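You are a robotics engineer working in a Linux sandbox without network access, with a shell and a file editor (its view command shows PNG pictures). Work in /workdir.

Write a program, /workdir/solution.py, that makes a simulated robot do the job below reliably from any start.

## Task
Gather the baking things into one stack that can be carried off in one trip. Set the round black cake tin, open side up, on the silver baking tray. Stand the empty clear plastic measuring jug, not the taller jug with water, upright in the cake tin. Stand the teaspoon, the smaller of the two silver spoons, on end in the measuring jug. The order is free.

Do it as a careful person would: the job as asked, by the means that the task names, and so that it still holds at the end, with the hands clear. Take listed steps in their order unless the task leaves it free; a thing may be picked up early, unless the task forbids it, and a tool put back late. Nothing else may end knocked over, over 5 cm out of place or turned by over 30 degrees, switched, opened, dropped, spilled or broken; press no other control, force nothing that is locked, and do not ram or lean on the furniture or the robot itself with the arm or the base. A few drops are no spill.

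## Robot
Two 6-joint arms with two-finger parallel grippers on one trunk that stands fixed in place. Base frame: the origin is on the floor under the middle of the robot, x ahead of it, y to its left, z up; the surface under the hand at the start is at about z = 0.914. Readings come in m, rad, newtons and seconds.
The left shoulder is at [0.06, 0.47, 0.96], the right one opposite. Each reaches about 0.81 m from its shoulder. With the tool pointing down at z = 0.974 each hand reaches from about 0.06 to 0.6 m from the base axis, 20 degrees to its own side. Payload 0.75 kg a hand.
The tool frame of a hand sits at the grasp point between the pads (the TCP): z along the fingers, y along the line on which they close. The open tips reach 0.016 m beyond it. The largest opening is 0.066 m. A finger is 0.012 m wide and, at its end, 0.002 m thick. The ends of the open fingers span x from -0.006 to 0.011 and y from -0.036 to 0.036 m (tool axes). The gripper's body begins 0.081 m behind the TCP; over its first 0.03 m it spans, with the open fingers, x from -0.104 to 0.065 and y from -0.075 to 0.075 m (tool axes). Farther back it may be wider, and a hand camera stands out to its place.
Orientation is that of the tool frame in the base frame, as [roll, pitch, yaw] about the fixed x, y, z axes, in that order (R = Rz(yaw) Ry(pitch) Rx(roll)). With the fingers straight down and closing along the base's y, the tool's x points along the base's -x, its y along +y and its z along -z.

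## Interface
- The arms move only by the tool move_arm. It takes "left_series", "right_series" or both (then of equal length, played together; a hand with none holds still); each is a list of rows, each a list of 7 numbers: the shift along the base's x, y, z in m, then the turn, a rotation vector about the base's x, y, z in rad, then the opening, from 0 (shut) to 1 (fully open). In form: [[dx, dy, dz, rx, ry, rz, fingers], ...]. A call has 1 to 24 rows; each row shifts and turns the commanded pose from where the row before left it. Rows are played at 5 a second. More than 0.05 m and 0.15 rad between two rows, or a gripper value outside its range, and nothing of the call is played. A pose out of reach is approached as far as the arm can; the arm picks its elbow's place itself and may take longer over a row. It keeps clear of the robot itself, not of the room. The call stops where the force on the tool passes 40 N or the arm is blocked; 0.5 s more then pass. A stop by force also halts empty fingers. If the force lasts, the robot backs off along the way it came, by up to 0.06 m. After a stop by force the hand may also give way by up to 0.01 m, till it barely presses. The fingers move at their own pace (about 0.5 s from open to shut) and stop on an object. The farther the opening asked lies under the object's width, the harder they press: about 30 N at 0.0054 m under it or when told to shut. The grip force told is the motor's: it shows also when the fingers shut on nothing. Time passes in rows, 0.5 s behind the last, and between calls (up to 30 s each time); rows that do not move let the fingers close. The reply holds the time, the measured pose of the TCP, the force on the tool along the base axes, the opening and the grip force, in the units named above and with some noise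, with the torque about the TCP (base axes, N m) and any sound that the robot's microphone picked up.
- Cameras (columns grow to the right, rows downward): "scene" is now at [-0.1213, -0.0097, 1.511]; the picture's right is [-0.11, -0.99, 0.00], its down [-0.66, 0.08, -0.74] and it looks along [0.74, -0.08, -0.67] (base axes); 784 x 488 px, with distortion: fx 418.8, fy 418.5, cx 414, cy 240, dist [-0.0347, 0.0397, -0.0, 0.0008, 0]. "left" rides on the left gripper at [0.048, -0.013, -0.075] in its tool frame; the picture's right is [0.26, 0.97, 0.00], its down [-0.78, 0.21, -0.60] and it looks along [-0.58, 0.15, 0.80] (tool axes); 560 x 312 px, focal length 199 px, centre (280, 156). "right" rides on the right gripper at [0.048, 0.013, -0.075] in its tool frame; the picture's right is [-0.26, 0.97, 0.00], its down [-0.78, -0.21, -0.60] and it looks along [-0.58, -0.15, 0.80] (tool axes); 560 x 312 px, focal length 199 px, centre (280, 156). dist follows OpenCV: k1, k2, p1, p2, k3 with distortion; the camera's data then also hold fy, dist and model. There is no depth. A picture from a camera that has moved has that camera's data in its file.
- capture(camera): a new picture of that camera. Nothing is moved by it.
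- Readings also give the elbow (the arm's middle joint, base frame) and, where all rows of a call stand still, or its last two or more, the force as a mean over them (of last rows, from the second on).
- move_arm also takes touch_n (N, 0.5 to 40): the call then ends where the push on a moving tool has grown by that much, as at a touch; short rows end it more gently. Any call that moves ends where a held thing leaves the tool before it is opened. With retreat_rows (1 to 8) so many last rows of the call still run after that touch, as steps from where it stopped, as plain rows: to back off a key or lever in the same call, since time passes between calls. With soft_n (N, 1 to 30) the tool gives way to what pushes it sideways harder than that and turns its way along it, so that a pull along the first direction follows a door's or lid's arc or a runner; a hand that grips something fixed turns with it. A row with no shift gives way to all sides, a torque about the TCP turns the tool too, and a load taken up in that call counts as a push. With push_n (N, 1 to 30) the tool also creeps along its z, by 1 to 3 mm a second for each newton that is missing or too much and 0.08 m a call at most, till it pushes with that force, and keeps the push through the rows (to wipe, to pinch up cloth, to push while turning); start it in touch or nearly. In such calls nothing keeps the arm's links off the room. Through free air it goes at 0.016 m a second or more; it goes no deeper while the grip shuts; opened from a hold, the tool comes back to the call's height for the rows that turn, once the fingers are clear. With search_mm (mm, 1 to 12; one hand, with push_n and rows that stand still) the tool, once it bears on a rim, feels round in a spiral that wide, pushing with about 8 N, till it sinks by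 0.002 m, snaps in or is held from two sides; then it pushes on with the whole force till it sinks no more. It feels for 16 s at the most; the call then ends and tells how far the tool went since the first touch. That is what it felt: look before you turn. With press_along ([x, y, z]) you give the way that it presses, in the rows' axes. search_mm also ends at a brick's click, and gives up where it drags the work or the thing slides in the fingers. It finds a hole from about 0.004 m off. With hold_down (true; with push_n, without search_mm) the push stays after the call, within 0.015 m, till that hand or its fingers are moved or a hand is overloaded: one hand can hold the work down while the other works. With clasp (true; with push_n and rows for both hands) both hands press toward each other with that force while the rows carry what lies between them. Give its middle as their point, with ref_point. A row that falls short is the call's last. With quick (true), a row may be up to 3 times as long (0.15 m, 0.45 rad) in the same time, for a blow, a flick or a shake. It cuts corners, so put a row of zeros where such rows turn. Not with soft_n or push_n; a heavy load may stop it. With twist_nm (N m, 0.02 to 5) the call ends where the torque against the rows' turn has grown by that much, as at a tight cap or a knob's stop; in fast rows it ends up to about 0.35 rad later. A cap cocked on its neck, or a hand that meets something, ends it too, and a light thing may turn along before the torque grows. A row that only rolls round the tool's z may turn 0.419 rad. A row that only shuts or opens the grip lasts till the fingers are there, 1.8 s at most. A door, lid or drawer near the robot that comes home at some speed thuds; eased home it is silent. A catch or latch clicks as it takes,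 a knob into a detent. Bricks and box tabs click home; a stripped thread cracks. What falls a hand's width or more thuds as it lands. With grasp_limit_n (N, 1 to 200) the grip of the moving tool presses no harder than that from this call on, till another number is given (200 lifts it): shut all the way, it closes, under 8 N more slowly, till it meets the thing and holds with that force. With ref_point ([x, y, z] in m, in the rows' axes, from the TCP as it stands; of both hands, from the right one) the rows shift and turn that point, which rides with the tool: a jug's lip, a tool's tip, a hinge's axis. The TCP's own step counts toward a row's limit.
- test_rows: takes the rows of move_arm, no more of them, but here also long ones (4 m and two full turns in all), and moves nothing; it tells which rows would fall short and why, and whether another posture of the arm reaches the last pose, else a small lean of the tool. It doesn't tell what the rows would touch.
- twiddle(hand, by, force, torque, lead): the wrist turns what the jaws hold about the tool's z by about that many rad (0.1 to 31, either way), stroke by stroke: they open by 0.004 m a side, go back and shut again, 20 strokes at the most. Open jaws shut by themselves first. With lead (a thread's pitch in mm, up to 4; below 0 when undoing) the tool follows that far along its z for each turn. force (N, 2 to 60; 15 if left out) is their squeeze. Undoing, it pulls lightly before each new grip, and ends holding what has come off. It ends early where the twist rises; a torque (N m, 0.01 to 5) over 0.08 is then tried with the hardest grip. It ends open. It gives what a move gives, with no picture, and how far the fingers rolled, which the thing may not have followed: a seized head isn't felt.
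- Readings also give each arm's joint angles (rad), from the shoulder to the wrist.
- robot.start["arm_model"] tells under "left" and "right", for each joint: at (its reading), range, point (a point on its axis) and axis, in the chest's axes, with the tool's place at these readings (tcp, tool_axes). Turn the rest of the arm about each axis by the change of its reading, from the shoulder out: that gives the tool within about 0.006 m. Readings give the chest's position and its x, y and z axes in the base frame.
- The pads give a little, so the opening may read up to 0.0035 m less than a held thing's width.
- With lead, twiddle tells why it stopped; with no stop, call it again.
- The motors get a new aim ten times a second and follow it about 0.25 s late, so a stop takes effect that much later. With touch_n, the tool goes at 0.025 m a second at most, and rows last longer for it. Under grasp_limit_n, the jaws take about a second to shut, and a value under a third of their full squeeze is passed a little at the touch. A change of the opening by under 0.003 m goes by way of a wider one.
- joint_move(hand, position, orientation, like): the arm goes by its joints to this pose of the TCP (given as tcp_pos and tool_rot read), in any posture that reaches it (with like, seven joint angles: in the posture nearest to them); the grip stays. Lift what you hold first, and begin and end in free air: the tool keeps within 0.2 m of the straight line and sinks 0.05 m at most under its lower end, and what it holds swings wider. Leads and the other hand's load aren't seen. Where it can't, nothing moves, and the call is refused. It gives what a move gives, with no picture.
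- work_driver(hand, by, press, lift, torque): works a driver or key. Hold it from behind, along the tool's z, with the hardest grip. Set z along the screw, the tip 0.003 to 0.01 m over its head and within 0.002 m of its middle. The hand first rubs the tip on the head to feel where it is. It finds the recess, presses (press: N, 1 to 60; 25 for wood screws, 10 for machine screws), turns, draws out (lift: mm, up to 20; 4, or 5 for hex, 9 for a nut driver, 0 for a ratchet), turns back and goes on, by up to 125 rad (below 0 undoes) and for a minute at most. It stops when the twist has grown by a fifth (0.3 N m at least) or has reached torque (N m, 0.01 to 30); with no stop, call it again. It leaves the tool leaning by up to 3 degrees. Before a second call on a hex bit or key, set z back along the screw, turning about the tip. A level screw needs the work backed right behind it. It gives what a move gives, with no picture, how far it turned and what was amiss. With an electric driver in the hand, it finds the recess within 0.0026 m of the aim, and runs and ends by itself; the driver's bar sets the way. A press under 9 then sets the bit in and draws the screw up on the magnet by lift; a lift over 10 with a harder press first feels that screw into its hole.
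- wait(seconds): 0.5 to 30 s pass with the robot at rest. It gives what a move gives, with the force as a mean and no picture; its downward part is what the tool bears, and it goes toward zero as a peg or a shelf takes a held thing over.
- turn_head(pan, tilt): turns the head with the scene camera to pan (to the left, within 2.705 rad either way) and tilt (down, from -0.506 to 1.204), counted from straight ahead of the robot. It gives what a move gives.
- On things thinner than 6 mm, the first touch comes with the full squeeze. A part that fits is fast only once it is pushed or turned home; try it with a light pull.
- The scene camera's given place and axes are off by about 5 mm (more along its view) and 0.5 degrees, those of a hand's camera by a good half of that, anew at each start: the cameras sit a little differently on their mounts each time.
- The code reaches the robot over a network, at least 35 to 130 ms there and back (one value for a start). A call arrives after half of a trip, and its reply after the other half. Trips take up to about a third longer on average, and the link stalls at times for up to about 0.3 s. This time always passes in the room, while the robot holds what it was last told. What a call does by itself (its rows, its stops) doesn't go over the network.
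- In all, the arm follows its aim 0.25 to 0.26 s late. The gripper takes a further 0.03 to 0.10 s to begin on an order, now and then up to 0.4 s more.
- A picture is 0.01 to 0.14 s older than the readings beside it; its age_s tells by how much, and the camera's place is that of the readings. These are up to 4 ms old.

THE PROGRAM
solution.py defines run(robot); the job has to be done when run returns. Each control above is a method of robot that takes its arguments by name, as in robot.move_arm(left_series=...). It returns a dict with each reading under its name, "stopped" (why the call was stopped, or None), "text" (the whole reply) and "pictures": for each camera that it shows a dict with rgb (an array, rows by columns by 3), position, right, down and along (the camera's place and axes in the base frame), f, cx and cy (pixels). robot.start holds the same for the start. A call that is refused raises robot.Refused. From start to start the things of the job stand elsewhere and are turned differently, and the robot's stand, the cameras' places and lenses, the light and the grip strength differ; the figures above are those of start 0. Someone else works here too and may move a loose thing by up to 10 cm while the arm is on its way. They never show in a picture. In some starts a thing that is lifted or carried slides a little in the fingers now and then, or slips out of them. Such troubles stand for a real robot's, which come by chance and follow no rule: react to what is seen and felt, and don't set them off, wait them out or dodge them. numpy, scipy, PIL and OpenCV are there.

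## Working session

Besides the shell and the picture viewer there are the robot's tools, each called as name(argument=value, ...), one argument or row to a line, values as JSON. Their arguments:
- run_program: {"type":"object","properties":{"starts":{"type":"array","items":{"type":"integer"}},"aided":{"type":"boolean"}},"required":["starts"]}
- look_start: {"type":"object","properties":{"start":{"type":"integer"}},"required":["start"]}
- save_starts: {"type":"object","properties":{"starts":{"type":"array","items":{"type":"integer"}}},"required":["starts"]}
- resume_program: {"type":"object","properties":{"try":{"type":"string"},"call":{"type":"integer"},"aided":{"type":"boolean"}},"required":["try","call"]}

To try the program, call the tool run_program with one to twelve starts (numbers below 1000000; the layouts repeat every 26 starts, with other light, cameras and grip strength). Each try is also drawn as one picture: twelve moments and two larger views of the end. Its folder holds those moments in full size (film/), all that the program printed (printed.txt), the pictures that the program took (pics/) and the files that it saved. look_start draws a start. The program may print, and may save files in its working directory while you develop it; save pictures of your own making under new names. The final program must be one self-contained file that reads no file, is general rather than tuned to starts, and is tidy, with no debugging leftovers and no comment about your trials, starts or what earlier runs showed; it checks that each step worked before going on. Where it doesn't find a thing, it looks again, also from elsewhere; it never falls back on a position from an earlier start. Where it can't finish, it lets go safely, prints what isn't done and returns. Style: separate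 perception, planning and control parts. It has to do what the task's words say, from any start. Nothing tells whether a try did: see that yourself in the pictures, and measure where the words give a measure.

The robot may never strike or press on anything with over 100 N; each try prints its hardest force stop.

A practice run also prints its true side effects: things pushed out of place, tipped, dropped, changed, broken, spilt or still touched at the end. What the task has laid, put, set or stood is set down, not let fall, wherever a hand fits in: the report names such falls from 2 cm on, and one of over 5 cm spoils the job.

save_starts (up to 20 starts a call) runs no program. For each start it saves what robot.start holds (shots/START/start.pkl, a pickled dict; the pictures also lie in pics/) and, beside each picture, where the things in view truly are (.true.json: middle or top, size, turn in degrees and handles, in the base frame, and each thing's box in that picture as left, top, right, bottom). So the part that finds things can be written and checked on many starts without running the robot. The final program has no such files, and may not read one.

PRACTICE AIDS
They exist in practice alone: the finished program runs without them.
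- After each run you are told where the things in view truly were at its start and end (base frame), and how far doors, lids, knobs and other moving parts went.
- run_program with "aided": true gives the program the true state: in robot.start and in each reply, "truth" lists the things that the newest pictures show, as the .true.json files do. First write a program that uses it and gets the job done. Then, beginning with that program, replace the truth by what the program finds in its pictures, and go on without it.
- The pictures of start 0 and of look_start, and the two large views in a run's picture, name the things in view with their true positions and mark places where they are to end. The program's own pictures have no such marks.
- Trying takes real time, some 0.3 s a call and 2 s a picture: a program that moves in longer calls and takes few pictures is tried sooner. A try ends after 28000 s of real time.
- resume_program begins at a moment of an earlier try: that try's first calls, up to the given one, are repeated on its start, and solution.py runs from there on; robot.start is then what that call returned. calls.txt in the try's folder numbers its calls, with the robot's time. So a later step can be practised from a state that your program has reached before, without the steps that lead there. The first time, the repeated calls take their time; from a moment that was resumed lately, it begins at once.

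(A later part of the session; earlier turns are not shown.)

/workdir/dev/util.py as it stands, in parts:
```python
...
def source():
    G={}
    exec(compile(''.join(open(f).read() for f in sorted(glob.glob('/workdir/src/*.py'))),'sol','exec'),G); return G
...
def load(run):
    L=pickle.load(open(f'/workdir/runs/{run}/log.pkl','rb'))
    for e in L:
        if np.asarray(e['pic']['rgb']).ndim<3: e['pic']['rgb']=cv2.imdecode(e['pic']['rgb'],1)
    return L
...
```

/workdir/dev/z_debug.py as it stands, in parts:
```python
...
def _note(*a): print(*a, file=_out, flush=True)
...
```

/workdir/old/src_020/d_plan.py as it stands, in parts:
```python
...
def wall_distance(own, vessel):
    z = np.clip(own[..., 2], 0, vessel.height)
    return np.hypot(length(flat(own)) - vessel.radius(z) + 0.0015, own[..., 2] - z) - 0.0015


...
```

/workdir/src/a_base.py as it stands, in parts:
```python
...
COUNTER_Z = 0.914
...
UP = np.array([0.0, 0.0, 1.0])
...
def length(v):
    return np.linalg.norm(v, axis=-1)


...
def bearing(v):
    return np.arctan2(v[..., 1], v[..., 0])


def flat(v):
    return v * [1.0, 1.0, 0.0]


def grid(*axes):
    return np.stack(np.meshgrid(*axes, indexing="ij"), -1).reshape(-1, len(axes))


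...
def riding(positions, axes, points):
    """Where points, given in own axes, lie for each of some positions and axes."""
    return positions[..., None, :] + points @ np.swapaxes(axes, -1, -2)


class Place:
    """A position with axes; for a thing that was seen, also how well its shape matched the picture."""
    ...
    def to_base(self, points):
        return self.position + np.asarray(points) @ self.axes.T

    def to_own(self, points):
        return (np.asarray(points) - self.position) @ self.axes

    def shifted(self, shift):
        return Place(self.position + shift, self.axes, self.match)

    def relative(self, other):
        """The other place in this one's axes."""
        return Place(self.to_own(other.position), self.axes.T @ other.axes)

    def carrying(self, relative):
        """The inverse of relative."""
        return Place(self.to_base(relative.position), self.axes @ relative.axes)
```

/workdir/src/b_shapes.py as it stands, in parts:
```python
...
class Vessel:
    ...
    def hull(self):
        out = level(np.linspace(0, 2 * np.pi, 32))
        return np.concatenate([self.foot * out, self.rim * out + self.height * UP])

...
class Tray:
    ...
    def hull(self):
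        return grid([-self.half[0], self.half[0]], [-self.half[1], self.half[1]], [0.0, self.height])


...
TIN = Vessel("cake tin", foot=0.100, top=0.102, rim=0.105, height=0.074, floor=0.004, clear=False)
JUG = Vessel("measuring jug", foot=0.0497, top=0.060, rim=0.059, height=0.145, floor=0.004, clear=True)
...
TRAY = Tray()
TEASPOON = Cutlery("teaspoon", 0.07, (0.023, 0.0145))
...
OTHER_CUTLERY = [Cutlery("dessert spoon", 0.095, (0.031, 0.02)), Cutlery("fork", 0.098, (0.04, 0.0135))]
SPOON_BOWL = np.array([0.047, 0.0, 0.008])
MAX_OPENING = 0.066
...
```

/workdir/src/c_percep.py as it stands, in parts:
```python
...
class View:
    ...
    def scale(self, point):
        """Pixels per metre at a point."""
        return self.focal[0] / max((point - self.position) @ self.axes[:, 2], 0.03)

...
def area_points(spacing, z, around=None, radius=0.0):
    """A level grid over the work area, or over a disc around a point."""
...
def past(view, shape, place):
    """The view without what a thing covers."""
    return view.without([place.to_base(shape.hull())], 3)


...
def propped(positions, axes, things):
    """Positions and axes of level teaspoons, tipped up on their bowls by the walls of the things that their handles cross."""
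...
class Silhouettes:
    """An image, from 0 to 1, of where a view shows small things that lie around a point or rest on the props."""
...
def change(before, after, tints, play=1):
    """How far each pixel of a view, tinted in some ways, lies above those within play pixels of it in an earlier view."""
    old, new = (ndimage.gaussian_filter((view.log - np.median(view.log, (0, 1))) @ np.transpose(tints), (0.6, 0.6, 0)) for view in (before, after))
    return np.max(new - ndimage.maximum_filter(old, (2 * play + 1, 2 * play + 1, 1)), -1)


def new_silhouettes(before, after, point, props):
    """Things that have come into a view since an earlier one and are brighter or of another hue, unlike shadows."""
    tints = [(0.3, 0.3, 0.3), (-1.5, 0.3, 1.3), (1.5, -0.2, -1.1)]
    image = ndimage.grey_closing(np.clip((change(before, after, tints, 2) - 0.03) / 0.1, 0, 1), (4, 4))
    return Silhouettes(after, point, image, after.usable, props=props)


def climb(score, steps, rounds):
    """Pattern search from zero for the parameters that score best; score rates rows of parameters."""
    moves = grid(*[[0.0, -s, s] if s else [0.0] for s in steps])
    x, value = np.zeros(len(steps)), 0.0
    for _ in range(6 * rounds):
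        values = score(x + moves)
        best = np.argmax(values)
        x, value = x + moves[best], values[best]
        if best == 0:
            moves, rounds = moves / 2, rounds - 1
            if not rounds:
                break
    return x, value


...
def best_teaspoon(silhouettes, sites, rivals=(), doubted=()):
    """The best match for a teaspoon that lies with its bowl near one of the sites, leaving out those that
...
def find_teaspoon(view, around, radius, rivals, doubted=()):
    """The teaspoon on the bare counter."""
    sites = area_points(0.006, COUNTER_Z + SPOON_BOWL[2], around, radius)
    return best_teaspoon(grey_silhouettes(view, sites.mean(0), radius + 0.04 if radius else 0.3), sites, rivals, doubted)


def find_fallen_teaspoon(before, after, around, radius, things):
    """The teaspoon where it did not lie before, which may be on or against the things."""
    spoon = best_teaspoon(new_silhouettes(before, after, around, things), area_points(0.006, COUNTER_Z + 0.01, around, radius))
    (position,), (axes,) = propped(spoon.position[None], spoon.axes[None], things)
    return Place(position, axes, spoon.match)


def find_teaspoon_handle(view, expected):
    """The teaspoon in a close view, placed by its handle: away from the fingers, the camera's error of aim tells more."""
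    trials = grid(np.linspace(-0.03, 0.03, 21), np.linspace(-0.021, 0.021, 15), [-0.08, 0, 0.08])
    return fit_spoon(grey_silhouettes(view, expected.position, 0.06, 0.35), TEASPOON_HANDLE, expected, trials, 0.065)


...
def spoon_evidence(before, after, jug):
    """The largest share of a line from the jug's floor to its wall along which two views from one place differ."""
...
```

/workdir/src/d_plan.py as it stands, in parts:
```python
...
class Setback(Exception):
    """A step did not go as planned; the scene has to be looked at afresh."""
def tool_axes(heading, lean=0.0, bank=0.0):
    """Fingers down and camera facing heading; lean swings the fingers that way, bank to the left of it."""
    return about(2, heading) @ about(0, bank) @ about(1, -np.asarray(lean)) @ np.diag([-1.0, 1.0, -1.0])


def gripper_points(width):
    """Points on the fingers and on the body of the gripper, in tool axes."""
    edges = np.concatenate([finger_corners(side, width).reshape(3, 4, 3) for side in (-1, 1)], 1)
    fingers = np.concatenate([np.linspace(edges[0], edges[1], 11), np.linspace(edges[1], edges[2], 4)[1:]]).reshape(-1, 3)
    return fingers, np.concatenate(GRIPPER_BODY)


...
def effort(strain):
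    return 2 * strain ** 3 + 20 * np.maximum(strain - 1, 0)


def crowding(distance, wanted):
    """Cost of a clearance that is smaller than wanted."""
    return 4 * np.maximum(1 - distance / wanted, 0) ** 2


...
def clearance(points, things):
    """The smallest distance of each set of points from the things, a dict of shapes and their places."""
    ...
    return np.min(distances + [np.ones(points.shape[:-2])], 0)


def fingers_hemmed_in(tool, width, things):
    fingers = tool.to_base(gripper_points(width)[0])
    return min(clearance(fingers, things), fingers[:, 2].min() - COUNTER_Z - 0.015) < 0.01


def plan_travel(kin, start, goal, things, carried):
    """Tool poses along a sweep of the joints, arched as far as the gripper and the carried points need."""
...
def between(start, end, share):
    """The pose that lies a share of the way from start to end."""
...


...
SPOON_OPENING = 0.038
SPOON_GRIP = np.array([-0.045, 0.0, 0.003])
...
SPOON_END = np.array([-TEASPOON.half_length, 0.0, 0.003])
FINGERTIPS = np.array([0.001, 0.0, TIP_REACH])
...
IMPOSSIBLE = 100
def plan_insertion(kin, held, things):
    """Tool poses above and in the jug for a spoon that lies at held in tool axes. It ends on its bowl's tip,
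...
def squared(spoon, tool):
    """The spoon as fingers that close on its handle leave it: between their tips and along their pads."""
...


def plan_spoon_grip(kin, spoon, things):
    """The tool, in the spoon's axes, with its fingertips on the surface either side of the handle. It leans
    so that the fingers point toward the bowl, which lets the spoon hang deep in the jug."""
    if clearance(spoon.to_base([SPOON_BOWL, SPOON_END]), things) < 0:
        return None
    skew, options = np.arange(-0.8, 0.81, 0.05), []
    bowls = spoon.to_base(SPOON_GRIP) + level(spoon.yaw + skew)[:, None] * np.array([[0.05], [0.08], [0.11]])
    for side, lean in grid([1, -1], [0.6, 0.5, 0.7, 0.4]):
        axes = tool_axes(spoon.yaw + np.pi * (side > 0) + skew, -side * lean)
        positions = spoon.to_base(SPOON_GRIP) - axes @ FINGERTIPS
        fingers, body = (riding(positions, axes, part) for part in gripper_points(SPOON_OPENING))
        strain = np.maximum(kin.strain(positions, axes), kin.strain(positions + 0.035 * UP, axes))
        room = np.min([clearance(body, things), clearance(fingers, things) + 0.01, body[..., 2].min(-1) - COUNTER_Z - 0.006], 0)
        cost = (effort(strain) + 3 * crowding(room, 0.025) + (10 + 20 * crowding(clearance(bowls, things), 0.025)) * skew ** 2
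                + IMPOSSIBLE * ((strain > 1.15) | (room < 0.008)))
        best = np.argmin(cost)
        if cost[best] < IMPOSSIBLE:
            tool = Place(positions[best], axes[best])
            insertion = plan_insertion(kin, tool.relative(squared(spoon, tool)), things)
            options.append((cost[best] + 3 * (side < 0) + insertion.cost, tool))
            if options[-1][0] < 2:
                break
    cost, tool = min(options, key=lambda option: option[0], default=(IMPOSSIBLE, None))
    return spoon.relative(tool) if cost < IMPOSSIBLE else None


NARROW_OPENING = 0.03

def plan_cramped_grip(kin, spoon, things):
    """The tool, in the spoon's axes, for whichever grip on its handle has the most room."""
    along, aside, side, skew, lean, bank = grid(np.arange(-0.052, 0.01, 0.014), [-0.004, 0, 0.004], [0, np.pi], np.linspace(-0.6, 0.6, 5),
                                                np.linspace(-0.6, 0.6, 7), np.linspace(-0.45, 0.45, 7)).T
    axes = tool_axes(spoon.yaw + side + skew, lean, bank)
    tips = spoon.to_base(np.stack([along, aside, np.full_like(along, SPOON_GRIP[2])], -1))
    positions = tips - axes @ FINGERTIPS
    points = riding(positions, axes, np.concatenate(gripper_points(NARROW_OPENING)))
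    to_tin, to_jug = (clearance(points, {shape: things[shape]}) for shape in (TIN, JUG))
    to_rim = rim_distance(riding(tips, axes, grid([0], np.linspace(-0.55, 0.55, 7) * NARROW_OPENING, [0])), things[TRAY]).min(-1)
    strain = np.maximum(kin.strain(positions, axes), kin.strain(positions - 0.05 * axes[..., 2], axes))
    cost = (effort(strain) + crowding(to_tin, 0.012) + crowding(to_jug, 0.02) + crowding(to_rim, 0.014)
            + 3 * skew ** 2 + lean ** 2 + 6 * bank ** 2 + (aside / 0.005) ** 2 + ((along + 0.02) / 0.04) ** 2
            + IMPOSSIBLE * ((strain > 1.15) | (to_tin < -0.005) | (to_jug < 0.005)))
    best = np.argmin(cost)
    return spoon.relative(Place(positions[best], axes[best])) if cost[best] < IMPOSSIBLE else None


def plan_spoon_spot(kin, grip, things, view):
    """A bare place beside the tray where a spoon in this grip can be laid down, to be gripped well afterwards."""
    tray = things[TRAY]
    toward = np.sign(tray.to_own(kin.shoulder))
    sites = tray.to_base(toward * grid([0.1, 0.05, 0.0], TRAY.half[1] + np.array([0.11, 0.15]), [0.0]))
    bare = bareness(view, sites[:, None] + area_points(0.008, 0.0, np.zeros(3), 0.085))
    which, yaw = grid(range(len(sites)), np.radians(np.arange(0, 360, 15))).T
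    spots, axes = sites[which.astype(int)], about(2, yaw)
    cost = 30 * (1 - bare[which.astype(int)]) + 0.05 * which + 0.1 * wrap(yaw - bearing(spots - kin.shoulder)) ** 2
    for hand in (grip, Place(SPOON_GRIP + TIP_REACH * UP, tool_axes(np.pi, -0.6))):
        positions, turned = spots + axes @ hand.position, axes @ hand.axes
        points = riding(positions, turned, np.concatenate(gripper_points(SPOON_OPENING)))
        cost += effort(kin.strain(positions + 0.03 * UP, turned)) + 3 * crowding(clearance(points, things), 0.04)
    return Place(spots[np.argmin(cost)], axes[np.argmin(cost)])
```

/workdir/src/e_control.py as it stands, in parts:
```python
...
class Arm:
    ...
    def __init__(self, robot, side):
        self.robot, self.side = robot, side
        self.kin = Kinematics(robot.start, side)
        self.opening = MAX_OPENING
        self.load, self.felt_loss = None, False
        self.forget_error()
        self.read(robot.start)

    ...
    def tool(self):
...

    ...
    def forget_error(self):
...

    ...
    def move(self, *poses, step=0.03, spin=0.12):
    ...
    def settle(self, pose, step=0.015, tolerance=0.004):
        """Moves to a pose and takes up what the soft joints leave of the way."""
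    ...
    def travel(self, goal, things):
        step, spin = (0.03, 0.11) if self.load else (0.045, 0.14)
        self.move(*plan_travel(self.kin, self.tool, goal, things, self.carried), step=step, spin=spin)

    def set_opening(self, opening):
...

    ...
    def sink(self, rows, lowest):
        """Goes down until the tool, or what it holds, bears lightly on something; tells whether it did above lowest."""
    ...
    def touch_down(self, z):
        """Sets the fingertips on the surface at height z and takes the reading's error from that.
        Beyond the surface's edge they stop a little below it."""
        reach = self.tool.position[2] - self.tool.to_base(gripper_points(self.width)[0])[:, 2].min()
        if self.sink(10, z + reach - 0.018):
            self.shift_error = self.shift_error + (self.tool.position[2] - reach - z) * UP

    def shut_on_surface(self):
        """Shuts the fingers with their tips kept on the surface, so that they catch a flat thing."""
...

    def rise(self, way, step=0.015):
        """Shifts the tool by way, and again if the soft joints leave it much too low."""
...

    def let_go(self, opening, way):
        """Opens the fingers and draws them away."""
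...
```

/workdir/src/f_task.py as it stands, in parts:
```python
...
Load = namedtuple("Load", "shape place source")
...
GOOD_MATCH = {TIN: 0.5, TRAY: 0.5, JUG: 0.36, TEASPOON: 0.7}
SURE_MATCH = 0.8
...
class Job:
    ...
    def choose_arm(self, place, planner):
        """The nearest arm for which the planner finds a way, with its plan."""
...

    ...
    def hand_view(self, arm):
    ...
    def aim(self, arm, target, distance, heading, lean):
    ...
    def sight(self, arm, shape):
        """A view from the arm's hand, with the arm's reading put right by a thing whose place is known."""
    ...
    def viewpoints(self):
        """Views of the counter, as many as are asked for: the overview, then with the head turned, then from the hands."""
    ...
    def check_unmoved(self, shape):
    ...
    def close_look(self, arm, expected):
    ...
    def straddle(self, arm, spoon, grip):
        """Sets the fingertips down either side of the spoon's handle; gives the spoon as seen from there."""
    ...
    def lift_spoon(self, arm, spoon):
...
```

```bash
cd /workdir && cat src/f_task.py; cat dev/z_debug.py dev/z_drop.py build.sh dev/ed.py
```

```text
# ============================== the job ==============================

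# What a hand carries: its shape, its place in tool axes, and where it is put down if it is not placed.
Load = namedtuple("Load", "shape place source")

HEAD_POSES = [(0.0, 0.8), (0.4, 0.75), (-0.4, 0.75)]
GOOD_MATCH = {TIN: 0.5, TRAY: 0.5, JUG: 0.36, TEASPOON: 0.7}
SURE_MATCH = 0.8
STEPS = ("the cake tin on the baking tray", "the measuring jug in the cake tin", "the teaspoon in the measuring jug")
MAX_ROUNDS = 16


class Job:
    def __init__(self, robot):
        self.robot = robot
        self.arms = [Arm(robot, "left"), Arm(robot, "right")]
        self.things = {}
        self.steps_done = 0
        self.head_pose = None
        self.scene_error = np.zeros(3)
        self.overview = None
        self.empty_jug_view = None
        self.no_spoon_at = []
        self.spoon_area = (None, 0.0)
        self.spoon_tries = 0

    def other(self, arm):
        return self.arms[1 - self.arms.index(arm)]

    def choose_arm(self, place, planner):
        """The nearest arm for which the planner finds a way, with its plan."""
        for arm in sorted(self.arms, key=lambda arm: length(place.position - arm.kin.shoulder)):
            plan = planner(arm.kin)
            if plan:
                return arm, plan
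        return None, None

    # ---------- looking ----------

    def scene(self, head_pose=None):
        if head_pose not in (None, self.head_pose):
            self.robot.turn_head(pan=head_pose[0], tilt=head_pose[1])
            self.head_pose = head_pose
        view = View(self.robot.capture(camera="scene")["pictures"]["scene"])
        view.position -= self.scene_error
        return view.without([solid for arm in self.arms for solid in arm.kin.solids(arm.tool, arm.width)], 5)

    def hand_view(self, arm):
        other = self.other(arm)
        return arm.look().without(other.kin.solids(other.tool, other.width), 5)

    def aim(self, arm, target, distance, heading, lean):
        arm.travel(plan_look(arm.kin, target, distance, heading, lean, self.things, arm.carried), self.things)

    def sight(self, arm, shape):
        """A view from the arm's hand, with the arm's reading put right by a thing whose place is known."""
        known, view = self.things[shape], self.hand_view(arm)
        seen = find_from_hand(view, shape, known, arm.tool.position)
        if seen.match < 0.5 or not arm.align(seen, known):
            return None
        camera = known.carrying(seen.relative(Place(view.position, view.axes)))
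        view.position, view.axes = camera.position, camera.axes
        return view

    def viewpoints(self):
        """Views of the counter, as many as are asked for: the overview, then with the head turned, then from the hands."""
        yield self.overview
        for head_pose in HEAD_POSES[1:] + HEAD_POSES[:1]:
            yield self.scene(head_pose)
        for arm in self.arms:
            for pose in plan_search(arm.kin):
                arm.travel(pose, self.things)
                view = self.hand_view(arm)
                self.rest()
                yield view

    def survey(self):
        """Finds the tin, the tray and the jug."""
        left_in_tin = self.things[JUG] if self.things and stands_in_tin(self.things[JUG], self.things[TIN]) else None
        self.overview, found = self.scene(HEAD_POSES[0]), {}
        for view in self.viewpoints():
            tin, tray = found.get(TIN) or find_vessel(view, TIN), found.get(TRAY)
            if not tray:
                tray = find_tray(past(view, TIN, tin))
                error = (tray.position[2] - COUNTER_Z) * UP
                tray = tray.shifted(-error)
                if view is self.overview and tray.match > GOOD_MATCH[TRAY]:
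                    self.scene_error += error
                    view.position -= error
            tin = found.get(TIN) or find_vessel(view, TIN, COUNTER_Z + TRAY.floor * stands_on_tray(tin, tray), tin.position, 0.015)
            jug = found.get(JUG) or find_jug(view, tin, left_in_tin)
            found = {shape: place for shape, place in ((TRAY, tray), (TIN, tin), (JUG, jug)) if place.match > GOOD_MATCH[shape]}
            if len(found) == 3:
                self.things = found
                return
        raise Setback(" and ".join(f"the {shape.name}" for shape in (TRAY, TIN, JUG) if shape not in found) + " could not be found")

    def check_unmoved(self, shape):
        if find_again(self.scene(), shape, self.things[shape]) is not self.things[shape]:
            raise Setback(f"the {shape.name} has been moved")

    # ---------- tin and jug ----------

    def pinch(self, arm, vessel, grip):
        source = self.things[vessel]
        pick = source.carrying(grip)
        self.aim(arm, source.position + 0.5 * vessel.height * UP, 0.27, bearing(-pick.axes[:, 0]), 0.25)
        self.sight(arm, vessel)
        arm.travel(pick.shifted(way_out(pick.axes, vessel, 0.035)), self.things)
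        self.check_unmoved(vessel)
        arm.settle(pick)
        arm.set_opening(0)
        if not arm.holding:
            raise Setback(f"the {vessel.name} was not gripped")
        gripped = find_pinched(self.scene(), vessel, source, arm.tool.position)
        arm.load = Load(vessel, arm.tool.relative(gripped), source)

    def check_load(self, arm, views, play):
        """Measures how the vessel hangs from the fingers now."""
        vessel, tcp = arm.load.shape, arm.tool.position
        held = find_held(views, vessel, arm.tool.carrying(arm.load.place), tcp, play)
        if held.match < 0.6 * GOOD_MATCH[vessel]:
            raise Setback(f"the {vessel.name} does not show in the hand")
        if vessel is JUG:
            held = with_handle(views, held, 0.7)
        arm.load = arm.load._replace(place=arm.tool.relative(held))
        return held

    def lift(self, arm):
        before = arm.load.place
        arm.settle(arm.tool.shifted(0.045 * UP), tolerance=0.015)
        held = self.check_load(arm, [self.scene()], 0.002)
        if arm.load.place.to_own(np.zeros(3))[2] - before.to_own(np.zeros(3))[2] > 0.012 or held.tilt > 0.3:
            raise Setback(f"the {arm.load.shape.name} slid in the fingers")
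        return held

    def set_down(self, arm, support, middle):
        """Lowers the vessel onto its support in stages, each from a new look at both."""
        vessel, observer = arm.load.shape, self.other(arm)
        spot = self.things[support].to_own(middle)
        if vessel is JUG:
            self.aim(observer, middle + 0.06 * UP, 0.33, -1.3 * np.sign(observer.kin.shoulder[1]), 0.5)
        for _ in range(7):
            views = [self.scene()]
            self.things[support] = find_again(past(views[0], vessel, arm.tool.carrying(arm.load.place)), support, self.things[support])
            if vessel is JUG:
                views = [into_tin(view, self.things[TIN]) for view in views + [self.sight(observer, TIN)] if view]
            held = self.check_load(arm, views, 0.01)
            target = Place(seat(vessel, self.things[support].to_base(spot), held.yaw), about(2, held.yaw))
            low, gap = target.carrying(held.relative(arm.tool)), held.position[2] - target.position[2]
            hover = plan_hover(arm.kin, low, target.position, min(gap, support.height + 0.015), vessel.foot)
            if gap > support.height + 0.005 and length(flat(target.position - held.position)) > 0.014:
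                arm.move(hover, step=0.015)
            elif gap > 0.035:
                arm.move(hover, low.shifted(0.018 * UP), step=0.012)
            else:
                arm.move(low.shifted(0.004 * UP), step=0.006)
                arm.sink(4, low.position[2] - 0.02)
                if arm.tool.position[2] > low.position[2] + 0.015:
                    break
                self.things[vessel] = target
                arm.let_go(0.05, way_out(arm.tool.axes, vessel, 0.04))
                return
        raise Setback(f"the {vessel.name} did not come to stand")

    def transfer(self, vessel, support, middles):
        """Takes the vessel to one of the places on its support that middles gives for an arm."""
        arm, plan = self.choose_arm(self.things[vessel], lambda kin: plan_transfer(kin, vessel, middles(kin), self.things))
        if not arm:
            raise Setback(f"no arm can take the {vessel.name} to its place")
        self.pinch(arm, vessel, plan.grip)
        held = self.lift(arm)
        arm.move(*plan_carry(arm.kin, vessel, held, arm.tool, plan))
        self.set_down(arm, support, plan.middle)

    # ---------- teaspoon ----------

    def lying_spoon(self, view):
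        clear = past(past(view, TIN, self.things[TIN]), JUG, self.things[JUG])
        spoon = find_teaspoon(past(clear, TRAY, self.things[TRAY]), *self.spoon_area, OTHER_CUTLERY, self.no_spoon_at)
        if spoon.match < SURE_MATCH and view is self.overview and self.empty_jug_view:
            return best_of([spoon, find_fallen_teaspoon(self.empty_jug_view, clear, *self.spoon_area)])
        return spoon

    def spoon_is_in_jug(self):
        return (self.empty_jug_view and spoon_evidence(self.empty_jug_view, self.overview, self.things[JUG]) > 0.55
                and self.lying_spoon(self.overview).match < GOOD_MATCH[TEASPOON])

    def seek_spoon(self):
        for view in self.viewpoints():
            spoon = self.lying_spoon(view)
            if spoon.match > GOOD_MATCH[TEASPOON]:
                return spoon
        raise Setback("the teaspoon could not be found")

    def close_look(self, arm, expected):
        seen = find_teaspoon_handle(self.hand_view(arm), expected)
        if seen.match < 0.45:
            raise Setback("the teaspoon is not under the fingers")
        return seen

    def straddle(self, arm, spoon, grip):
        """Sets the fingertips down either side of the spoon's handle; gives the spoon as seen from there."""
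        for _ in range(3):
            arm.settle(spoon.carrying(grip).shifted(0.014 * UP), step=0.008)
            arm.touch_down(spoon.position[2])
            spoon = self.close_look(arm, spoon)
            if np.all(np.abs(spoon.to_own(arm.tool.to_base(FINGERTIPS)) - SPOON_GRIP)[:2] < [0.01, 0.008]):
                return spoon
            arm.rise(0.025 * UP)
        raise Setback("the fingers did not come down beside the teaspoon's handle")

    def lift_spoon(self, arm, spoon):
        arm.shut_on_surface()
        if not arm.holding:
            raise Setback("the teaspoon was not gripped")
        spoon = squared(spoon, arm.tool)
        arm.load = Load(TEASPOON, arm.tool.relative(spoon), spoon)
        arm.rise(0.045 * UP, step=0.012)

    def take_spoon(self, arm, spoon, grip):
        arm.opening = SPOON_OPENING
        self.aim(arm, spoon.position, 0.19, spoon.yaw + np.pi, -0.45)
        rivals, needed = ((), 0.6) if spoon.match > SURE_MATCH else (OTHER_CUTLERY, GOOD_MATCH[TEASPOON])
        seen = find_teaspoon(self.hand_view(arm), spoon.to_base(SPOON_BOWL), 0.05, rivals)
        if seen.match < needed:
            self.no_spoon_at.append(spoon.position)
            raise Setback("the teaspoon is not where it was seen")
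        way = flat(self.things[JUG].position - spoon.position)
        self.spoon_area = (spoon.position + way / 2, length(way) / 2 + 0.18)
        self.empty_jug_view = past(self.overview, TEASPOON, spoon)
        arm.travel(seen.carrying(grip).shifted(0.045 * UP), self.things)
        arm.settle(seen.carrying(grip).shifted(0.032 * UP), step=0.008, tolerance=0.006)
        self.lift_spoon(arm, self.straddle(arm, self.close_look(arm, seen), grip))

    def free_spoon(self, spoon):
        """Moves the spoon from where it cannot be gripped well to a clear place."""
        arm, grip = self.choose_arm(spoon, lambda kin: plan_cramped_grip(kin, spoon, self.things))
        if not arm:
            raise Setback("no hand can get at the teaspoon")
        pick, arm.opening = spoon.carrying(grip), NARROW_OPENING
        self.aim(arm, self.things[TIN].position + 0.04 * UP, 0.32, bearing(-pick.axes[:, 0]), 0.2)
        self.sight(arm, TIN)
        arm.travel(pick.shifted(-0.06 * pick.axes[:, 2]), self.things)
        arm.settle(pick.shifted(0.012 * (UP - pick.axes[:, 2])), step=0.008)
        arm.touch_down(spoon.position[2])
        self.lift_spoon(arm, spoon)
        self.check_unmoved(TIN)
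        arm.load = arm.load._replace(source=plan_spoon_spot(arm.kin, grip, self.things, self.overview))

    def insert_spoon(self, arm):
        tin, jug = self.things[TIN], self.things[JUG]
        self.aim(arm, tin.position + 0.04 * UP, 0.34, bearing(jug.position - arm.kin.shoulder), 0.5)
        self.check_unmoved(TIN)
        self.sight(arm, TIN)
        above, inside, cost = plan_insertion(arm.kin, arm.load.place, self.things)
        if cost >= IMPOSSIBLE:
            raise Setback("the teaspoon cannot be put into the jug with this grip")
        arm.travel(above, self.things)
        arm.settle(between(inside, above, 0.3), tolerance=0.012)
        arm.move(inside, step=0.007)
        if arm.tool.position[2] > inside.position[2] + 0.006:
            arm.sink(4, inside.position[2] + 0.004)
        arm.let_go(0.02, 0.06 * UP - 0.02 * arm.tool.axes[:, 2])

    def stand_spoon(self):
        spoon = self.seek_spoon()
        self.spoon_tries += 1
        arm, grip = self.choose_arm(spoon, lambda kin: plan_spoon_grip(kin, spoon, self.things))
        if not arm or (self.spoon_tries % 4 == 0 and spoon.match > SURE_MATCH):
            self.free_spoon(spoon)
        else:
            self.take_spoon(arm, spoon, grip)
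            self.insert_spoon(arm)

    # ---------- the whole ----------

    def put_back(self, arm):
        shape, place, source = arm.load
        back = source.carrying(place.relative(Place(np.zeros(3))))
        if length(flat(back.position - arm.tool.position)) > 0.05:
            held = arm.tool.to_base(arm.carried)
            foot = held[np.argmin(held[:, 2])]
            rise = max(COUNTER_Z + CARRY_HEIGHT.get(shape, JUG.height + 0.045) - foot[2], 0.005)
            arm.move(plan_hover(arm.kin, arm.tool, foot, rise, 0.03), step=0.015)
            arm.travel(back.shifted(0.04 * UP), {s: p for s, p in self.things.items() if s is not shape})
        arm.settle(back.shifted(0.012 * UP), tolerance=0.008)
        arm.sink(8, back.position[2] - 0.015)

    def rest(self):
        """Puts back what is still held and takes the hands out of the way."""
        for arm in self.arms:
            if arm.may_hold:
                self.put_back(arm)
            if arm.load or fingers_hemmed_in(arm.tool, arm.width, self.things):
                arm.let_go(max(arm.opening, SPOON_OPENING), way_out(arm.tool.axes, TIN, 0.03))
            arm.forget_error()
            goal = plan_rest(arm.kin)
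            if length(goal.position - arm.tool.position) > 0.05:
                arm.opening = MAX_OPENING
                arm.travel(goal, self.things)

    def next_step(self):
        """Looks at the scene, notes how many steps are done and does the next."""
        self.rest()
        self.survey()
        tray, tin, jug = (self.things[shape] for shape in (TRAY, TIN, JUG))
        if not stands_on_tray(tin, tray):
            self.steps_done = 0
            jug_shoulder = min((arm.kin.shoulder for arm in self.arms), key=lambda shoulder: length(shoulder - jug.position))
            self.transfer(TIN, TRAY, lambda kin: plan_tin_places(tray, jug_shoulder))
        elif not stands_in_tin(jug, tin):
            self.steps_done = 1
            self.transfer(JUG, TIN, lambda kin: plan_jug_places(tin, kin.shoulder))
        elif not self.spoon_is_in_jug():
            self.steps_done = 2
            self.stand_spoon()
        else:
            self.steps_done = 3

    def give_up(self):
        """Ends with the hands empty; what cannot be put back is set down where it is."""
        for arm in [None] + self.arms:
            try:
                if arm and arm.load:
                    arm.sink(10, COUNTER_Z)
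                    arm.let_go(SPOON_OPENING, 0.08 * UP)
                self.rest()
                return
            except (Setback, self.robot.Refused) as trouble:
                print(f"Could not clear the hands: {trouble}.")

    def work(self):
        for _ in range(MAX_ROUNDS):
            try:
                self.next_step()
            except (Setback, self.robot.Refused) as trouble:
                print(f"Looking again: {trouble}.")
            if self.steps_done == len(STEPS):
                print("The stack is complete.")
                return
        self.give_up()
        print(f"Not done: {', '.join(STEPS[self.steps_done:])}.")


def run(robot):
    Job(robot).work()


import pickle, sys, traceback
_out = open('out.txt', 'w'); _log = []; _truth = {}; _job = []; _ev = []
def _note(*a): print(*a, file=_out, flush=True)
def _mm(v): return ','.join(str(int(round(x * 1000))) for x in v)
def _fmt(x):
    if isinstance(x, Place): return f"<{_mm(x.position)} y{np.degrees(x.yaw):.0f} t{np.degrees(x.tilt):.0f} m{x.match:.2f}>"
    if isinstance(x, (tuple, list)): return ' '.join(_fmt(y) for y in x)
    if isinstance(x, np.ndarray): return _mm(x) if x.size < 4 else f"best {np.degrees(HANDLE_YAWS[np.argmax(x)]):.0f} {x.max():.2f}"
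    if isinstance(x, float): return f"{x:.3f}"
    return getattr(x, 'name', str(x))
_depth = [0]
def _trace(name):
    f = globals().get(name)
    if f is None: return
    def g(*a, **k):
        _depth[0] += 1
        try: r = f(*a, **k)
        finally: _depth[0] -= 1
        if not _depth[0]: _note('  =', name, ' '.join(x.name for x in a if hasattr(x, 'name')), _fmt(r))
        return r
    globals()[name] = g
for _n in [n for n in list(globals()) if n.startswith(('find_', 'sight_', 'fit_', 'track_'))] + 'spoon_evidence with_handle plan_transfer plan_spoon_grip plan_insertion plan_cramped_grip plan_spoon_spot plan_righting'.split(): _trace(_n)
class _Robot:
    def __init__(self, r): self.r = r; self.start = r.start; self.Refused = r.Refused; self.n = 0; self.see(r.start); self.cmd = {s: np.array(r.start[s + '_tcp_pos']) for s in ('left', 'right')}
    def see(self, rep):
        ch = []
        for t in rep.get('truth') or []:
            k = {'cake tin': 'tin', 'baking tray': 'tray', 'teaspoon': 'spoon', 'measuring jug': 'jug'}.get(t['name'])
            if not k: continue
            if 'top' in t: k = 'jb'
            v = (np.array(t.get('centre', t.get('top'))), t['yaw'], t.get('tilt', 0), t.get('foot_top_z', [0])[0])
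            o = _truth.get(k)
            if o is None or np.abs(o[0] - v[0]).max() > 0.0005 or o[1:] != v[1:]:
                ch.append(f"{k}[{_mm(v[0])}]" if k == 'jb' else f"{k}[{_mm(v[0])} y{v[1]:.0f} t{v[2]} f{v[3]*1000:.0f}]")
            _truth[k] = v
        return ' '.join(ch)
    def __getattr__(self, name):
        def call(**k):
            rep = getattr(self.r, name)(**k); self.n += 1
            st = [f.name for f in traceback.extract_stack()[:-1] if f.name not in ('play', 'g')][-3:]
            ch = self.see(rep)
            if name == 'capture':
                pic = dict(rep['pictures'][k['camera']]); pic['rgb'] = cv2.imencode('.png', np.asarray(pic['rgb']))[1]
                j = _job[0]
                _log.append(dict(n=self.n, cam=k['camera'], tag='/'.join(st), pic=pic, truth=dict(_truth),
                                 things={s.name: (p.position.copy(), p.axes.copy()) for s, p in j.things.items()},
                                 arms={a.side: (a.reading.position, a.reading.axes, a.shift_error, a.turn_error, a.width) for a in j.arms}))
                _note(self.n, 'PIC', len(_log) - 1, k['camera'], '/'.join(st), ch)
            elif name == 'move_arm':
                s = 'left' if 'left_series' in k else 'right'
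                self.cmd[s] = self.cmd[s] + np.array(k[s + '_series'])[:, :3].sum(0)
                if rep['stopped']: self.cmd[s] = np.array(rep[s + '_tcp_pos'])
                _note(self.n, rep['clock'], s[0], '/'.join(st[-2:]), _mm(rep[s + '_tcp_pos']), 'off', _mm(rep[s + '_tcp_pos'] - self.cmd[s]), 'Fz', rep[s + '_contact_force'][2], 'w', round(rep[s + '_grip_width'] * 1000, 1),
                      (rep['stopped'] or '').replace('stopped in ', '').replace('the force on the tool changed by as much as was asked', 'TOUCH').split(';')[0],
                      *[f"{a}:{b}" for a, b in rep.items() if 'sound' in a or 'hear' in a], ch)
                _ev.append(dict(n=self.n, side=s, tag='/'.join(f.name for f in traceback.extract_stack()), pos=np.array(rep[s + '_tcp_pos']), rot=rep[s + '_tool_rot'], w=rep[s + '_grip_width'], F=rep[s + '_contact_force'], stop=rep['stopped'], truth=dict(_truth),
                                err=[(a.shift_error, a.turn_error) for a in _job[0].arms if a.side == s][0]))
            return rep
        return call
_init = Job.__init__
def _i(self, robot): _init(self, robot); _job.append(self)
Job.__init__ = _i
_sb = Setback.__init__
def _s(self, *a): _sb(self, *a); _note('SETBACK', *a)
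Setback.__init__ = _s
_run = run
def run(robot):
    r = _Robot(robot); _note('start', {k: (_mm(v[0]), v[1]) for k, v in _truth.items()})
    try: _run(r)
    except Exception: _note(traceback.format_exc()); print(traceback.format_exc()[-150:])
    pickle.dump(_log, open('log.pkl', 'wb')); pickle.dump(_ev, open('ev.pkl', 'wb'))


import os
_rng = np.random.default_rng(int.from_bytes(os.urandom(4), 'little')); _drops = [3]; _ins = Job.insert_spoon
def _drop(self, arm):
    if not _drops[0]: return _ins(self, arm)
    _drops[0] -= 1
    tin, jug = self.things[TIN], self.things[JUG]
    self.aim(arm, tin.position + 0.04 * UP, 0.34, bearing(jug.position - arm.kin.shoulder), 0.5)
    above = plan_insertion(arm.kin, arm.load.place, self.things).above
    share = _rng.uniform(-0.35, 0.1) if _drops[0] else _rng.uniform(0.0, 0.7)
    arm.move(between(arm.tool, above, share)); _note('FORCED DROP', round(share, 2))
    arm.set_opening(0.012); arm.set_opening(0); arm.felt_loss = True; self.spoon_tries = 0
    raise Setback('forced drop')
Job.insert_spoon = _drop
#!/bin/sh
cd /workdir; cat src/*.py > solution.py; [ "$1" = final ] || cat dev/z_debug.py >> solution.py
[ -f "dev/z_$1.py" ] && cat dev/z_$1.py >> solution.py
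python3 -m py_compile solution.py
python3 dev/names.py
def sub(f,a,b):
    f='/workdir/src/'+f if '/' not in f else f
    s=open(f).read(); assert s.count(a)==1,(f,a,s.count(a)); open(f,'w').write(s.replace(a,b))
def between(f,a,b,new):
    f='/workdir/src/'+f if '/' not in f else f
    s=open(f).read(); i=s.index(a); j=s.index(b,i) if b else len(s); open(f,'w').write(s[:i]+new+s[j:])
```

```bash
cd /workdir && cat > /tmp/e1.py <<'EOF'
import sys; sys.path.insert(0,'/workdir')
from dev.ed import *
sub('d_plan.py','''    if clearance(spoon.to_base([SPOON_BOWL, SPOON_END]), things) < 0:
        return None
''','''    if spoon.tilt > 0.05 or clearance(spoon.to_base([SPOON_BOWL, SPOON_END]), things) < 0:
        return None
''')
between('d_plan.py','def plan_cramped_grip','def plan_spoon_spot','''def plan_cramped_grip(kin, spoon, things):
    """The tool, in the spoon's axes, for whichever grip on its handle has the most room."""
    along, aside, side, skew, lean, bank = grid(np.arange(-0.052, 0.01, 0.014), [-0.004, 0, 0.004], [0, np.pi], np.linspace(-0.6, 0.6, 5),
                                                np.linspace(-0.6, 0.6, 7), np.linspace(-0.45, 0.45, 7)).T
    axes = tool_axes(spoon.yaw + side + skew, lean, bank)
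    tips = spoon.to_base(np.stack([along, aside, np.full_like(along, SPOON_GRIP[2])], -1))
    positions = tips - axes @ FINGERTIPS
    points = riding(positions, axes, np.concatenate(gripper_points(NARROW_OPENING)))
    gap = riding(tips, axes, grid([0], np.linspace(-0.55, 0.55, 9) * NARROW_OPENING, [0]))
    to_tin = TIN.wall_distance(things[TIN].to_own(np.concatenate([points, gap - 0.012 * UP], 1))).min(-1)
    to_jug = clearance(points, {JUG: things[JUG]})
    to_tray = TRAY.wall_distance(things[TRAY].to_own(gap)).min(-1) + np.maximum(tips[:, 2] - COUNTER_Z - 2 * TRAY.height, 0)
    strain = np.maximum(kin.strain(positions, axes), kin.strain(positions - 0.05 * axes[..., 2], axes))
    slant = np.arccos(np.clip(-axes[..., 2] @ spoon.axes[:, 2], -1, 1))
    cost = (effort(strain) + crowding(to_tin, 0.012) + crowding(to_jug, 0.02) + crowding(to_tray, 0.014)
            + 3 * skew ** 2 + slant ** 2 + 5 * bank ** 2 + (aside / 0.005) ** 2 + ((along + 0.02) / 0.04) ** 2
            + IMPOSSIBLE * ((strain > 1.15) | (to_tin < 0.001) | (to_jug < 0.005) | (slant > 0.85)))
    best = np.argmin(cost)
    return spoon.relative(Place(positions[best], axes[best])) if cost[best] < IMPOSSIBLE else None


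''')
between('c_percep.py','def new_silhouettes','def climb','''def painted_out(view, shape, place):
    """The view as it would be without a small thing."""
    bare = copy.copy(view)
    bare.rgb = cv2.inpaint(np.ascontiguousarray(view.rgb), view.usable - past(view, shape, place).usable, 3, cv2.INPAINT_TELEA)
    bare.log = np.log(bare.rgb.astype(np.float32) + 10)
    return bare


def new_silhouettes(before, after, point, props, shift):
    """Things that have come into a view since an earlier one and are brighter or of another hue, unlike shadows.
    What was there before may have moved by shift."""
    tints, play = [(0.3, 0.3, 0.3), (-1.5, 0.3, 1.3), (1.5, -0.2, -1.1)], int(np.clip(shift * after.scale(point) + 1.5, 2, 8))
    image = ndimage.grey_closing(np.clip((change(before, after, tints, play) - 0.03) / 0.1, 0, 1), (4, 4))
    return Silhouettes(after, point, image, after.usable, props=props)


''')
between('c_percep.py','def find_fallen_teaspoon','def find_teaspoon_handle','''def find_fallen_teaspoon(before, stood, after, things, around, radius):
    """The teaspoon where it did not lie before, which may be on or against the things; stood tells where they were then."""
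    shift = max(length(things[s].to_base(s.hull()) - stood[s].to_base(s.hull())).max() for s in (TRAY, TIN))
    spoon = best_teaspoon(new_silhouettes(before, after, around, things, shift), area_points(0.006, COUNTER_Z + 0.01, around, radius))
    (position,), (axes,) = propped(spoon.position[None], spoon.axes[None], things)
    return Place(position, axes, spoon.match)


''')
EOF
python3 /tmp/e1.py; cat dev/t20.py; cat dev/rep.py | head -40; ls runs | tail -20
```

```text
"""fallen spoon finder on forced drops: run[:after_idx]"""
from dev.t18 import *
import time
from multiprocessing import Pool
SH={'cake tin':TIN,'baking tray':TRAY,'measuring jug':JUG}
def cases(r):
    txt=open(f'runs/{r}/out.txt').read(); out=[]; last=b=None; pend=False
    for l in txt.split('\n'):
        m=re.match(r'\d+ PIC (\d+) scene next_step/survey',l)
        if m:
            last=int(m[1])
            if pend: out.append((r,b,last)); pend=False
        if 'close_look' in l: b=last
        if re.search('SETBACK (forced|the teaspoon is not in)',l) and b is not None: pend=True
    return out
def one(c):
    r,b,k=c; L=load(r); B,A=View(L[b]['pic']),View(L[k]['pic']); T=L[k]['truth']['spoon']; c=A.project(T[0])
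    if T[0][2]<.5: return None
    th={SH[n]:Place(*p) for n,p in L[min(k+1,len(L)-1)]['things'].items()}; T0=L[b]['truth']['spoon']; s0=Place(flat(T0[0])+.914*UP,about(2,np.radians(T0[1])))
    tr=find_tray(past(A,TIN,th[TIN]),th[TRAY].position,.03); A.position[2]-=tr.position[2]-.914; B.position=A.position
    way=flat(th[JUG].position-s0.position); area=(s0.position+way/2,length(way)/2+.18); B=past(B,TEASPOON,s0)
    t0=time.time(); f=find_fallen_teaspoon(B,A,*area,th); dt=time.time()-t0; S=new_silhouettes(B,A,area[0],th)
    e=about(2,np.radians(T[1])).T@(f.to_base([0,0,.007])-T[0])*1e3
    p,w,_=TEASPOON.pattern(.004,.001); im=dots(up(A.rgb,3),A.project(f.to_base(p[w>.4])),3)
    return f"{r}:{k} m{f.match:.2f} e {e.round()} dy {np.degrees(wrap(f.yaw-np.radians(T[1]))):.0f} t {np.degrees(f.tilt):.0f}/{T[2]} {dt:.1f}s",lab(crop(im,c*3,280,240),f'{r[-3:]}:{k}'),crop(up(norm(S.image,0,1),3),c*3,280,240)
if __name__=='__main__':
    C=[]
    for a in sys.argv[1:]:
        if ':' in a: r,b,k=a.split(':'); C.append((r,int(b),int(k)))
        else: C+=sum((cases(d[5:]) for d in sorted(glob.glob(f'runs/{a}*'))),[])
    R=[x for x in Pool(2).map(one,C) if x]; print('\n'.join(x[0] for x in R)); sheet(sum(([x[1],x[2]] for x in R),[]),6)
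"""compact report of runs: python3 -m dev.rep PREFIX"""
from dev.util import *
import re
from scipy.spatial.transform import Rotation
mm=lambda v:','.join(str(int(round(x*1000))) for x in np.atleast_1d(v))
for d in sorted(sum((glob.glob(f'runs/{p}*') for p in sys.argv[1:]),[]),key=lambda d:(d[:8],int(d.split('start')[1]))):
    E=pickle.load(open(d+'/ev.pkl','rb')); txt=open(d+'/out.txt').read(); o=[]
    for i,e in enumerate(E):
        T=e['truth']; 
        if not T or i<2: continue
        P=E[i-1]['truth']; R=Rotation.from_euler('xyz',e['rot']).as_matrix(); h=-R[:2,0]/np.linalg.norm(R[:2,0]); H=np.array([h,[-h[1],h[0]]])
        near=lambda: min(('tin','jug'),key=lambda k:abs(np.linalg.norm(T[k][0][:2]-e['pos'][:2])-(.1 if k=='tin' else .06))+abs(e['pos'][2]-(.96 if k=='tin' else 1.04)))
        if 'pinch/set_opening' in e['tag']:
            k=near(); kk='jb' if k=='jug' else k; Q=E[i-3]['truth']
            o.append(f"{k} push {mm(H@(T[kk][0]-Q[kk][0])[:2])} t{T[k][2]} e {mm(H@e['err'][0][:2])},{mm(e['err'][0][2])} w{e['w']*1e3:.1f}")
        if 'set_down/let_go/set_opening' in e['tag']:
            k=near(); o.append(f"fall {mm(P[k][0][2]-T[k][0][2])} t{P[k][2]} F{E[i-1]['F'][2]:.0f}")
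        if 'insert_spoon/let_go/set_opening' in e['tag']:
            F=E[-1]['truth']; j0=[x for x in E[:i] if 'take_spoon' in x['tag']][-1]['truth']
            o.append(f"spoon fall {mm(P['spoon'][0][2]-F['spoon'][0][2])} t{P['spoon'][2]}>{F['spoon'][2]} at {mm(H@(P['spoon'][0]-j0['jb'][0])[:2])} jug t{P['jug'][2]} moved {mm(np.linalg.norm(F['jb'][0]-j0['jb'][0]))}")
        if 'shut_on_surface' in e['tag'] and 'shut_on_surface' in E[i-1]['tag']: o.append(f"sp z{mm(e['pos'][2])} F{e['F'][2]:.0f} w{e['w']*1e3:.1f}")
    print(d[5:],' | '.join(o))
    x=re.findall(r'SETBACK (.*)',txt)+re.findall(r'(spoon_evidence .*)',txt)+re.findall(r'(\w*Error.*)',txt)
    print('    hand',' '.join(re.findall(r'find_from_hand .* m0?(.\d+)>',txt)),'; held',' '.join(re.findall(r'find_held .* m0?(.\d+)>',txt)),';','; '.join(y[:70] for y in x))
018_start48
018_start50
019_start30
019_start31
019_start38
019_start47
019_start48
019_start50
020_start38
020_start60
020_start61
020_start62
020_start63
020_start64
020_start65
020_start74
021_start66
021_start67
021_start68
021_start70
```

```bash
cd /workdir && cat > /tmp/e2.py <<'EOF'
import sys; sys.path.insert(0,'/workdir')
from dev.ed import *
sub('d_plan.py','''def fingers_hemmed_in(tool, width, things):
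    fingers = tool.to_base(gripper_points(width)[0])
    return min(clearance(fingers, things), fingers[:, 2].min() - COUNTER_Z - 0.015) < 0.01
''','''def fingertip_z(tool, width):
    return tool.to_base(gripper_points(width)[0])[:, 2].min()


def fingers_hemmed_in(tool, width, things):
    return clearance(tool.to_base(gripper_points(width)[0]), things) < 0.01 or fingertip_z(tool, width) < COUNTER_Z + 0.025
''')
sub('e_control.py','''        self.opening = MAX_OPENING
        self.load''','''        self.opening = self.approach_opening = MAX_OPENING
        self.load''')
sub('e_control.py','''        step, spin = (0.03, 0.11) if self.load else (0.045, 0.14)
''','''        step, spin = (0.03, 0.11) if self.load else (0.045, 0.14)
        self.approach_opening = self.opening or self.approach_opening
''')
sub('e_control.py','self.tool.position[2] - self.tool.to_base(gripper_points(self.width)[0])[:, 2].min()','self.tool.position[2] - fingertip_z(self.tool, self.width)')
sub('f_task.py','''        self.empty_jug_view = None
''','''        self.before_spoon = None
        self.spoon_brought = False
''')
sub('f_task.py','SURE_MATCH = 0.8\n','SURE_MATCH = 0.8\nFALLEN_MATCH = 0.6\n')
between('f_task.py','    def lying_spoon','    def close_look','''    def spoon_on_counter(self, view):
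        for shape, place in self.things.items():
            view = past(view, shape, place)
        return find_teaspoon(view, *self.spoon_area, OTHER_CUTLERY, self.no_spoon_at)

    def spoon_is_in_jug(self):
        brought, self.spoon_brought = self.spoon_brought, False
        return (brought and spoon_evidence(self.before_spoon[0], self.overview, self.things[JUG]) > 0.55
                and self.spoon_on_counter(self.overview).match < GOOD_MATCH[TEASPOON])

    def seek_spoon(self):
        for view in self.viewpoints():
            spoon = self.spoon_on_counter(view)
            if spoon.match < SURE_MATCH and view is self.overview and self.before_spoon:
                fallen = find_fallen_teaspoon(*self.before_spoon, view, self.things, *self.spoon_area)
                if fallen.match > max(FALLEN_MATCH, spoon.match - 0.1):
                    return fallen
            if spoon.match > GOOD_MATCH[TEASPOON]:
                return spoon
        raise Setback("the teaspoon could not be found")

    def note_spoon(self, spoon):
        """Keeps what it takes to tell where the spoon has got to: the scene without it, and the area along its way."""
        way = flat(self.things[JUG].position - spoon.position)
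        self.spoon_area = (spoon.position + way / 2, length(way) / 2 + 0.2)
        self.before_spoon = (painted_out(self.overview, TEASPOON, spoon), dict(self.things))

''')
between('f_task.py','    def lift_spoon','    # ---------- the whole','''    def lift_spoon(self, arm, spoon):
        if not arm.holding:
            raise Setback("the teaspoon was not gripped")
        arm.load = Load(TEASPOON, arm.tool.relative(spoon), spoon)
        arm.rise(0.045 * UP, step=0.012)

    def take_spoon(self, arm, spoon, grip):
        self.aim(arm, spoon.position, 0.19, spoon.yaw + np.pi, -0.45)
        rivals, needed = ((), 0.6) if spoon.match > SURE_MATCH else (OTHER_CUTLERY, GOOD_MATCH[TEASPOON])
        seen = find_teaspoon(self.hand_view(arm), spoon.to_base(SPOON_BOWL), 0.05, rivals)
        if seen.match < needed:
            self.no_spoon_at.append(spoon.position)
            raise Setback("the teaspoon is not where it was seen")
        self.note_spoon(spoon)
        arm.travel(seen.carrying(grip).shifted(0.045 * UP), self.things)
        arm.settle(seen.carrying(grip).shifted(0.032 * UP), step=0.008, tolerance=0.006)
        seen = self.straddle(arm, self.close_look(arm, seen), grip)
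        arm.shut_on_surface()
        self.lift_spoon(arm, squared(seen, arm.tool))

    def free_spoon(self, spoon):
        """Moves the spoon from where it cannot be gripped well to a clear place."""
        arm, grip = self.choose_arm(spoon, lambda kin: plan_cramped_grip(kin, spoon, self.things))
        if not arm:
            raise Setback("no hand can get at the teaspoon")
        pick, arm.opening = spoon.carrying(grip), NARROW_OPENING
        self.aim(arm, self.things[TIN].position + 0.04 * UP, 0.32, bearing(-pick.axes[:, 0]), 0.2)
        self.sight(arm, TIN)
        arm.travel(pick.shifted(0.016 * UP - 0.05 * pick.axes[:, 2]), self.things)
        arm.settle(pick.shifted(0.016 * UP), step=0.008)
        if arm.sink(10, pick.position[2] - 0.012):
            arm.shut_on_surface()
        else:
            arm.set_opening(0)
        self.lift_spoon(arm, spoon)
        self.note_spoon(spoon)
        arm.load = arm.load._replace(source=plan_spoon_spot(arm.kin, grip, self.things, self.overview))

    def insert_spoon(self, arm):
        above, inside, cost = plan_insertion(arm.kin, arm.load.place, self.things)
        if cost >= IMPOSSIBLE:
            raise Setback("the teaspoon cannot be put into the jug with this grip")
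        self.spoon_brought = True
        arm.travel(above, self.things)
        self.check_unmoved(TIN)
        arm.settle(between(inside, above, 0.3), tolerance=0.012)
        arm.move(inside, step=0.007)
        if arm.tool.position[2] > inside.position[2] + 0.006:
            arm.sink(4, inside.position[2] + 0.004)
        arm.let_go(0.02, 0.06 * UP - 0.02 * arm.tool.axes[:, 2])

    def stand_spoon(self):
        spoon = self.seek_spoon()
        self.spoon_tries += 1
        arm, grip = self.choose_arm(spoon, lambda kin: plan_spoon_grip(kin, spoon, self.things))
        if not arm or (self.spoon_tries % 4 == 0 and spoon.match > SURE_MATCH):
            self.free_spoon(spoon)
            return
        arm.opening = SPOON_OPENING
        self.aim(arm, self.things[TIN].position + 0.04 * UP, 0.34, bearing(self.things[JUG].position - arm.kin.shoulder), 0.5)
        self.sight(arm, TIN)
        errors_at_jug = arm.shift_error, arm.turn_error
        arm.forget_error()
        self.take_spoon(arm, spoon, grip)
        arm.shift_error, arm.turn_error = errors_at_jug
        self.insert_spoon(arm)

''')
sub('f_task.py','''        back = source.carrying(place.relative(Place(np.zeros(3))))
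''','''        back = source.carrying(place.relative(Place(np.zeros(3))))
        back = back.shifted(max(source.position[2] - fingertip_z(back, arm.width), 0) * UP)
''')
sub('f_task.py','arm.let_go(max(arm.opening, SPOON_OPENING), way_out','arm.let_go(arm.approach_opening, way_out')
open('/workdir/dev/z_drop.py','w').write('''

import os
_rng = np.random.default_rng(int.from_bytes(os.urandom(4), 'little')); _drops = [2]; _ins = Job.insert_spoon
def _drop(self, arm):
    if not _drops[0]: return _ins(self, arm)
    _drops[0] -= 1
    above = plan_insertion(arm.kin, arm.load.place, self.things).above
    self.spoon_brought = True
    path = plan_travel(arm.kin, arm.tool, above, self.things, arm.carried)
    d = np.array([length(flat(p.carrying(arm.load.place).position - self.things[TIN].position)) for p in path])
    want = _rng.uniform(0.125, 0.2) if _drops[0] else _rng.uniform(0.06, 0.125)
    k = max(int(np.argmax(d < want)), 3)
    arm.move(*path[:k]); _note('FORCED DROP', round(want, 3), k)
    arm.set_opening(0.012); arm.set_opening(0); arm.felt_loss = True; self.spoon_tries = 0
    raise Setback('forced drop')
Job.insert_spoon = _drop
MAX_ROUNDS = 12
''')
EOF
python3 /tmp/e2.py && ./build.sh && echo ok
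```

```text
undefined set() unused {'sys'}
ok
```

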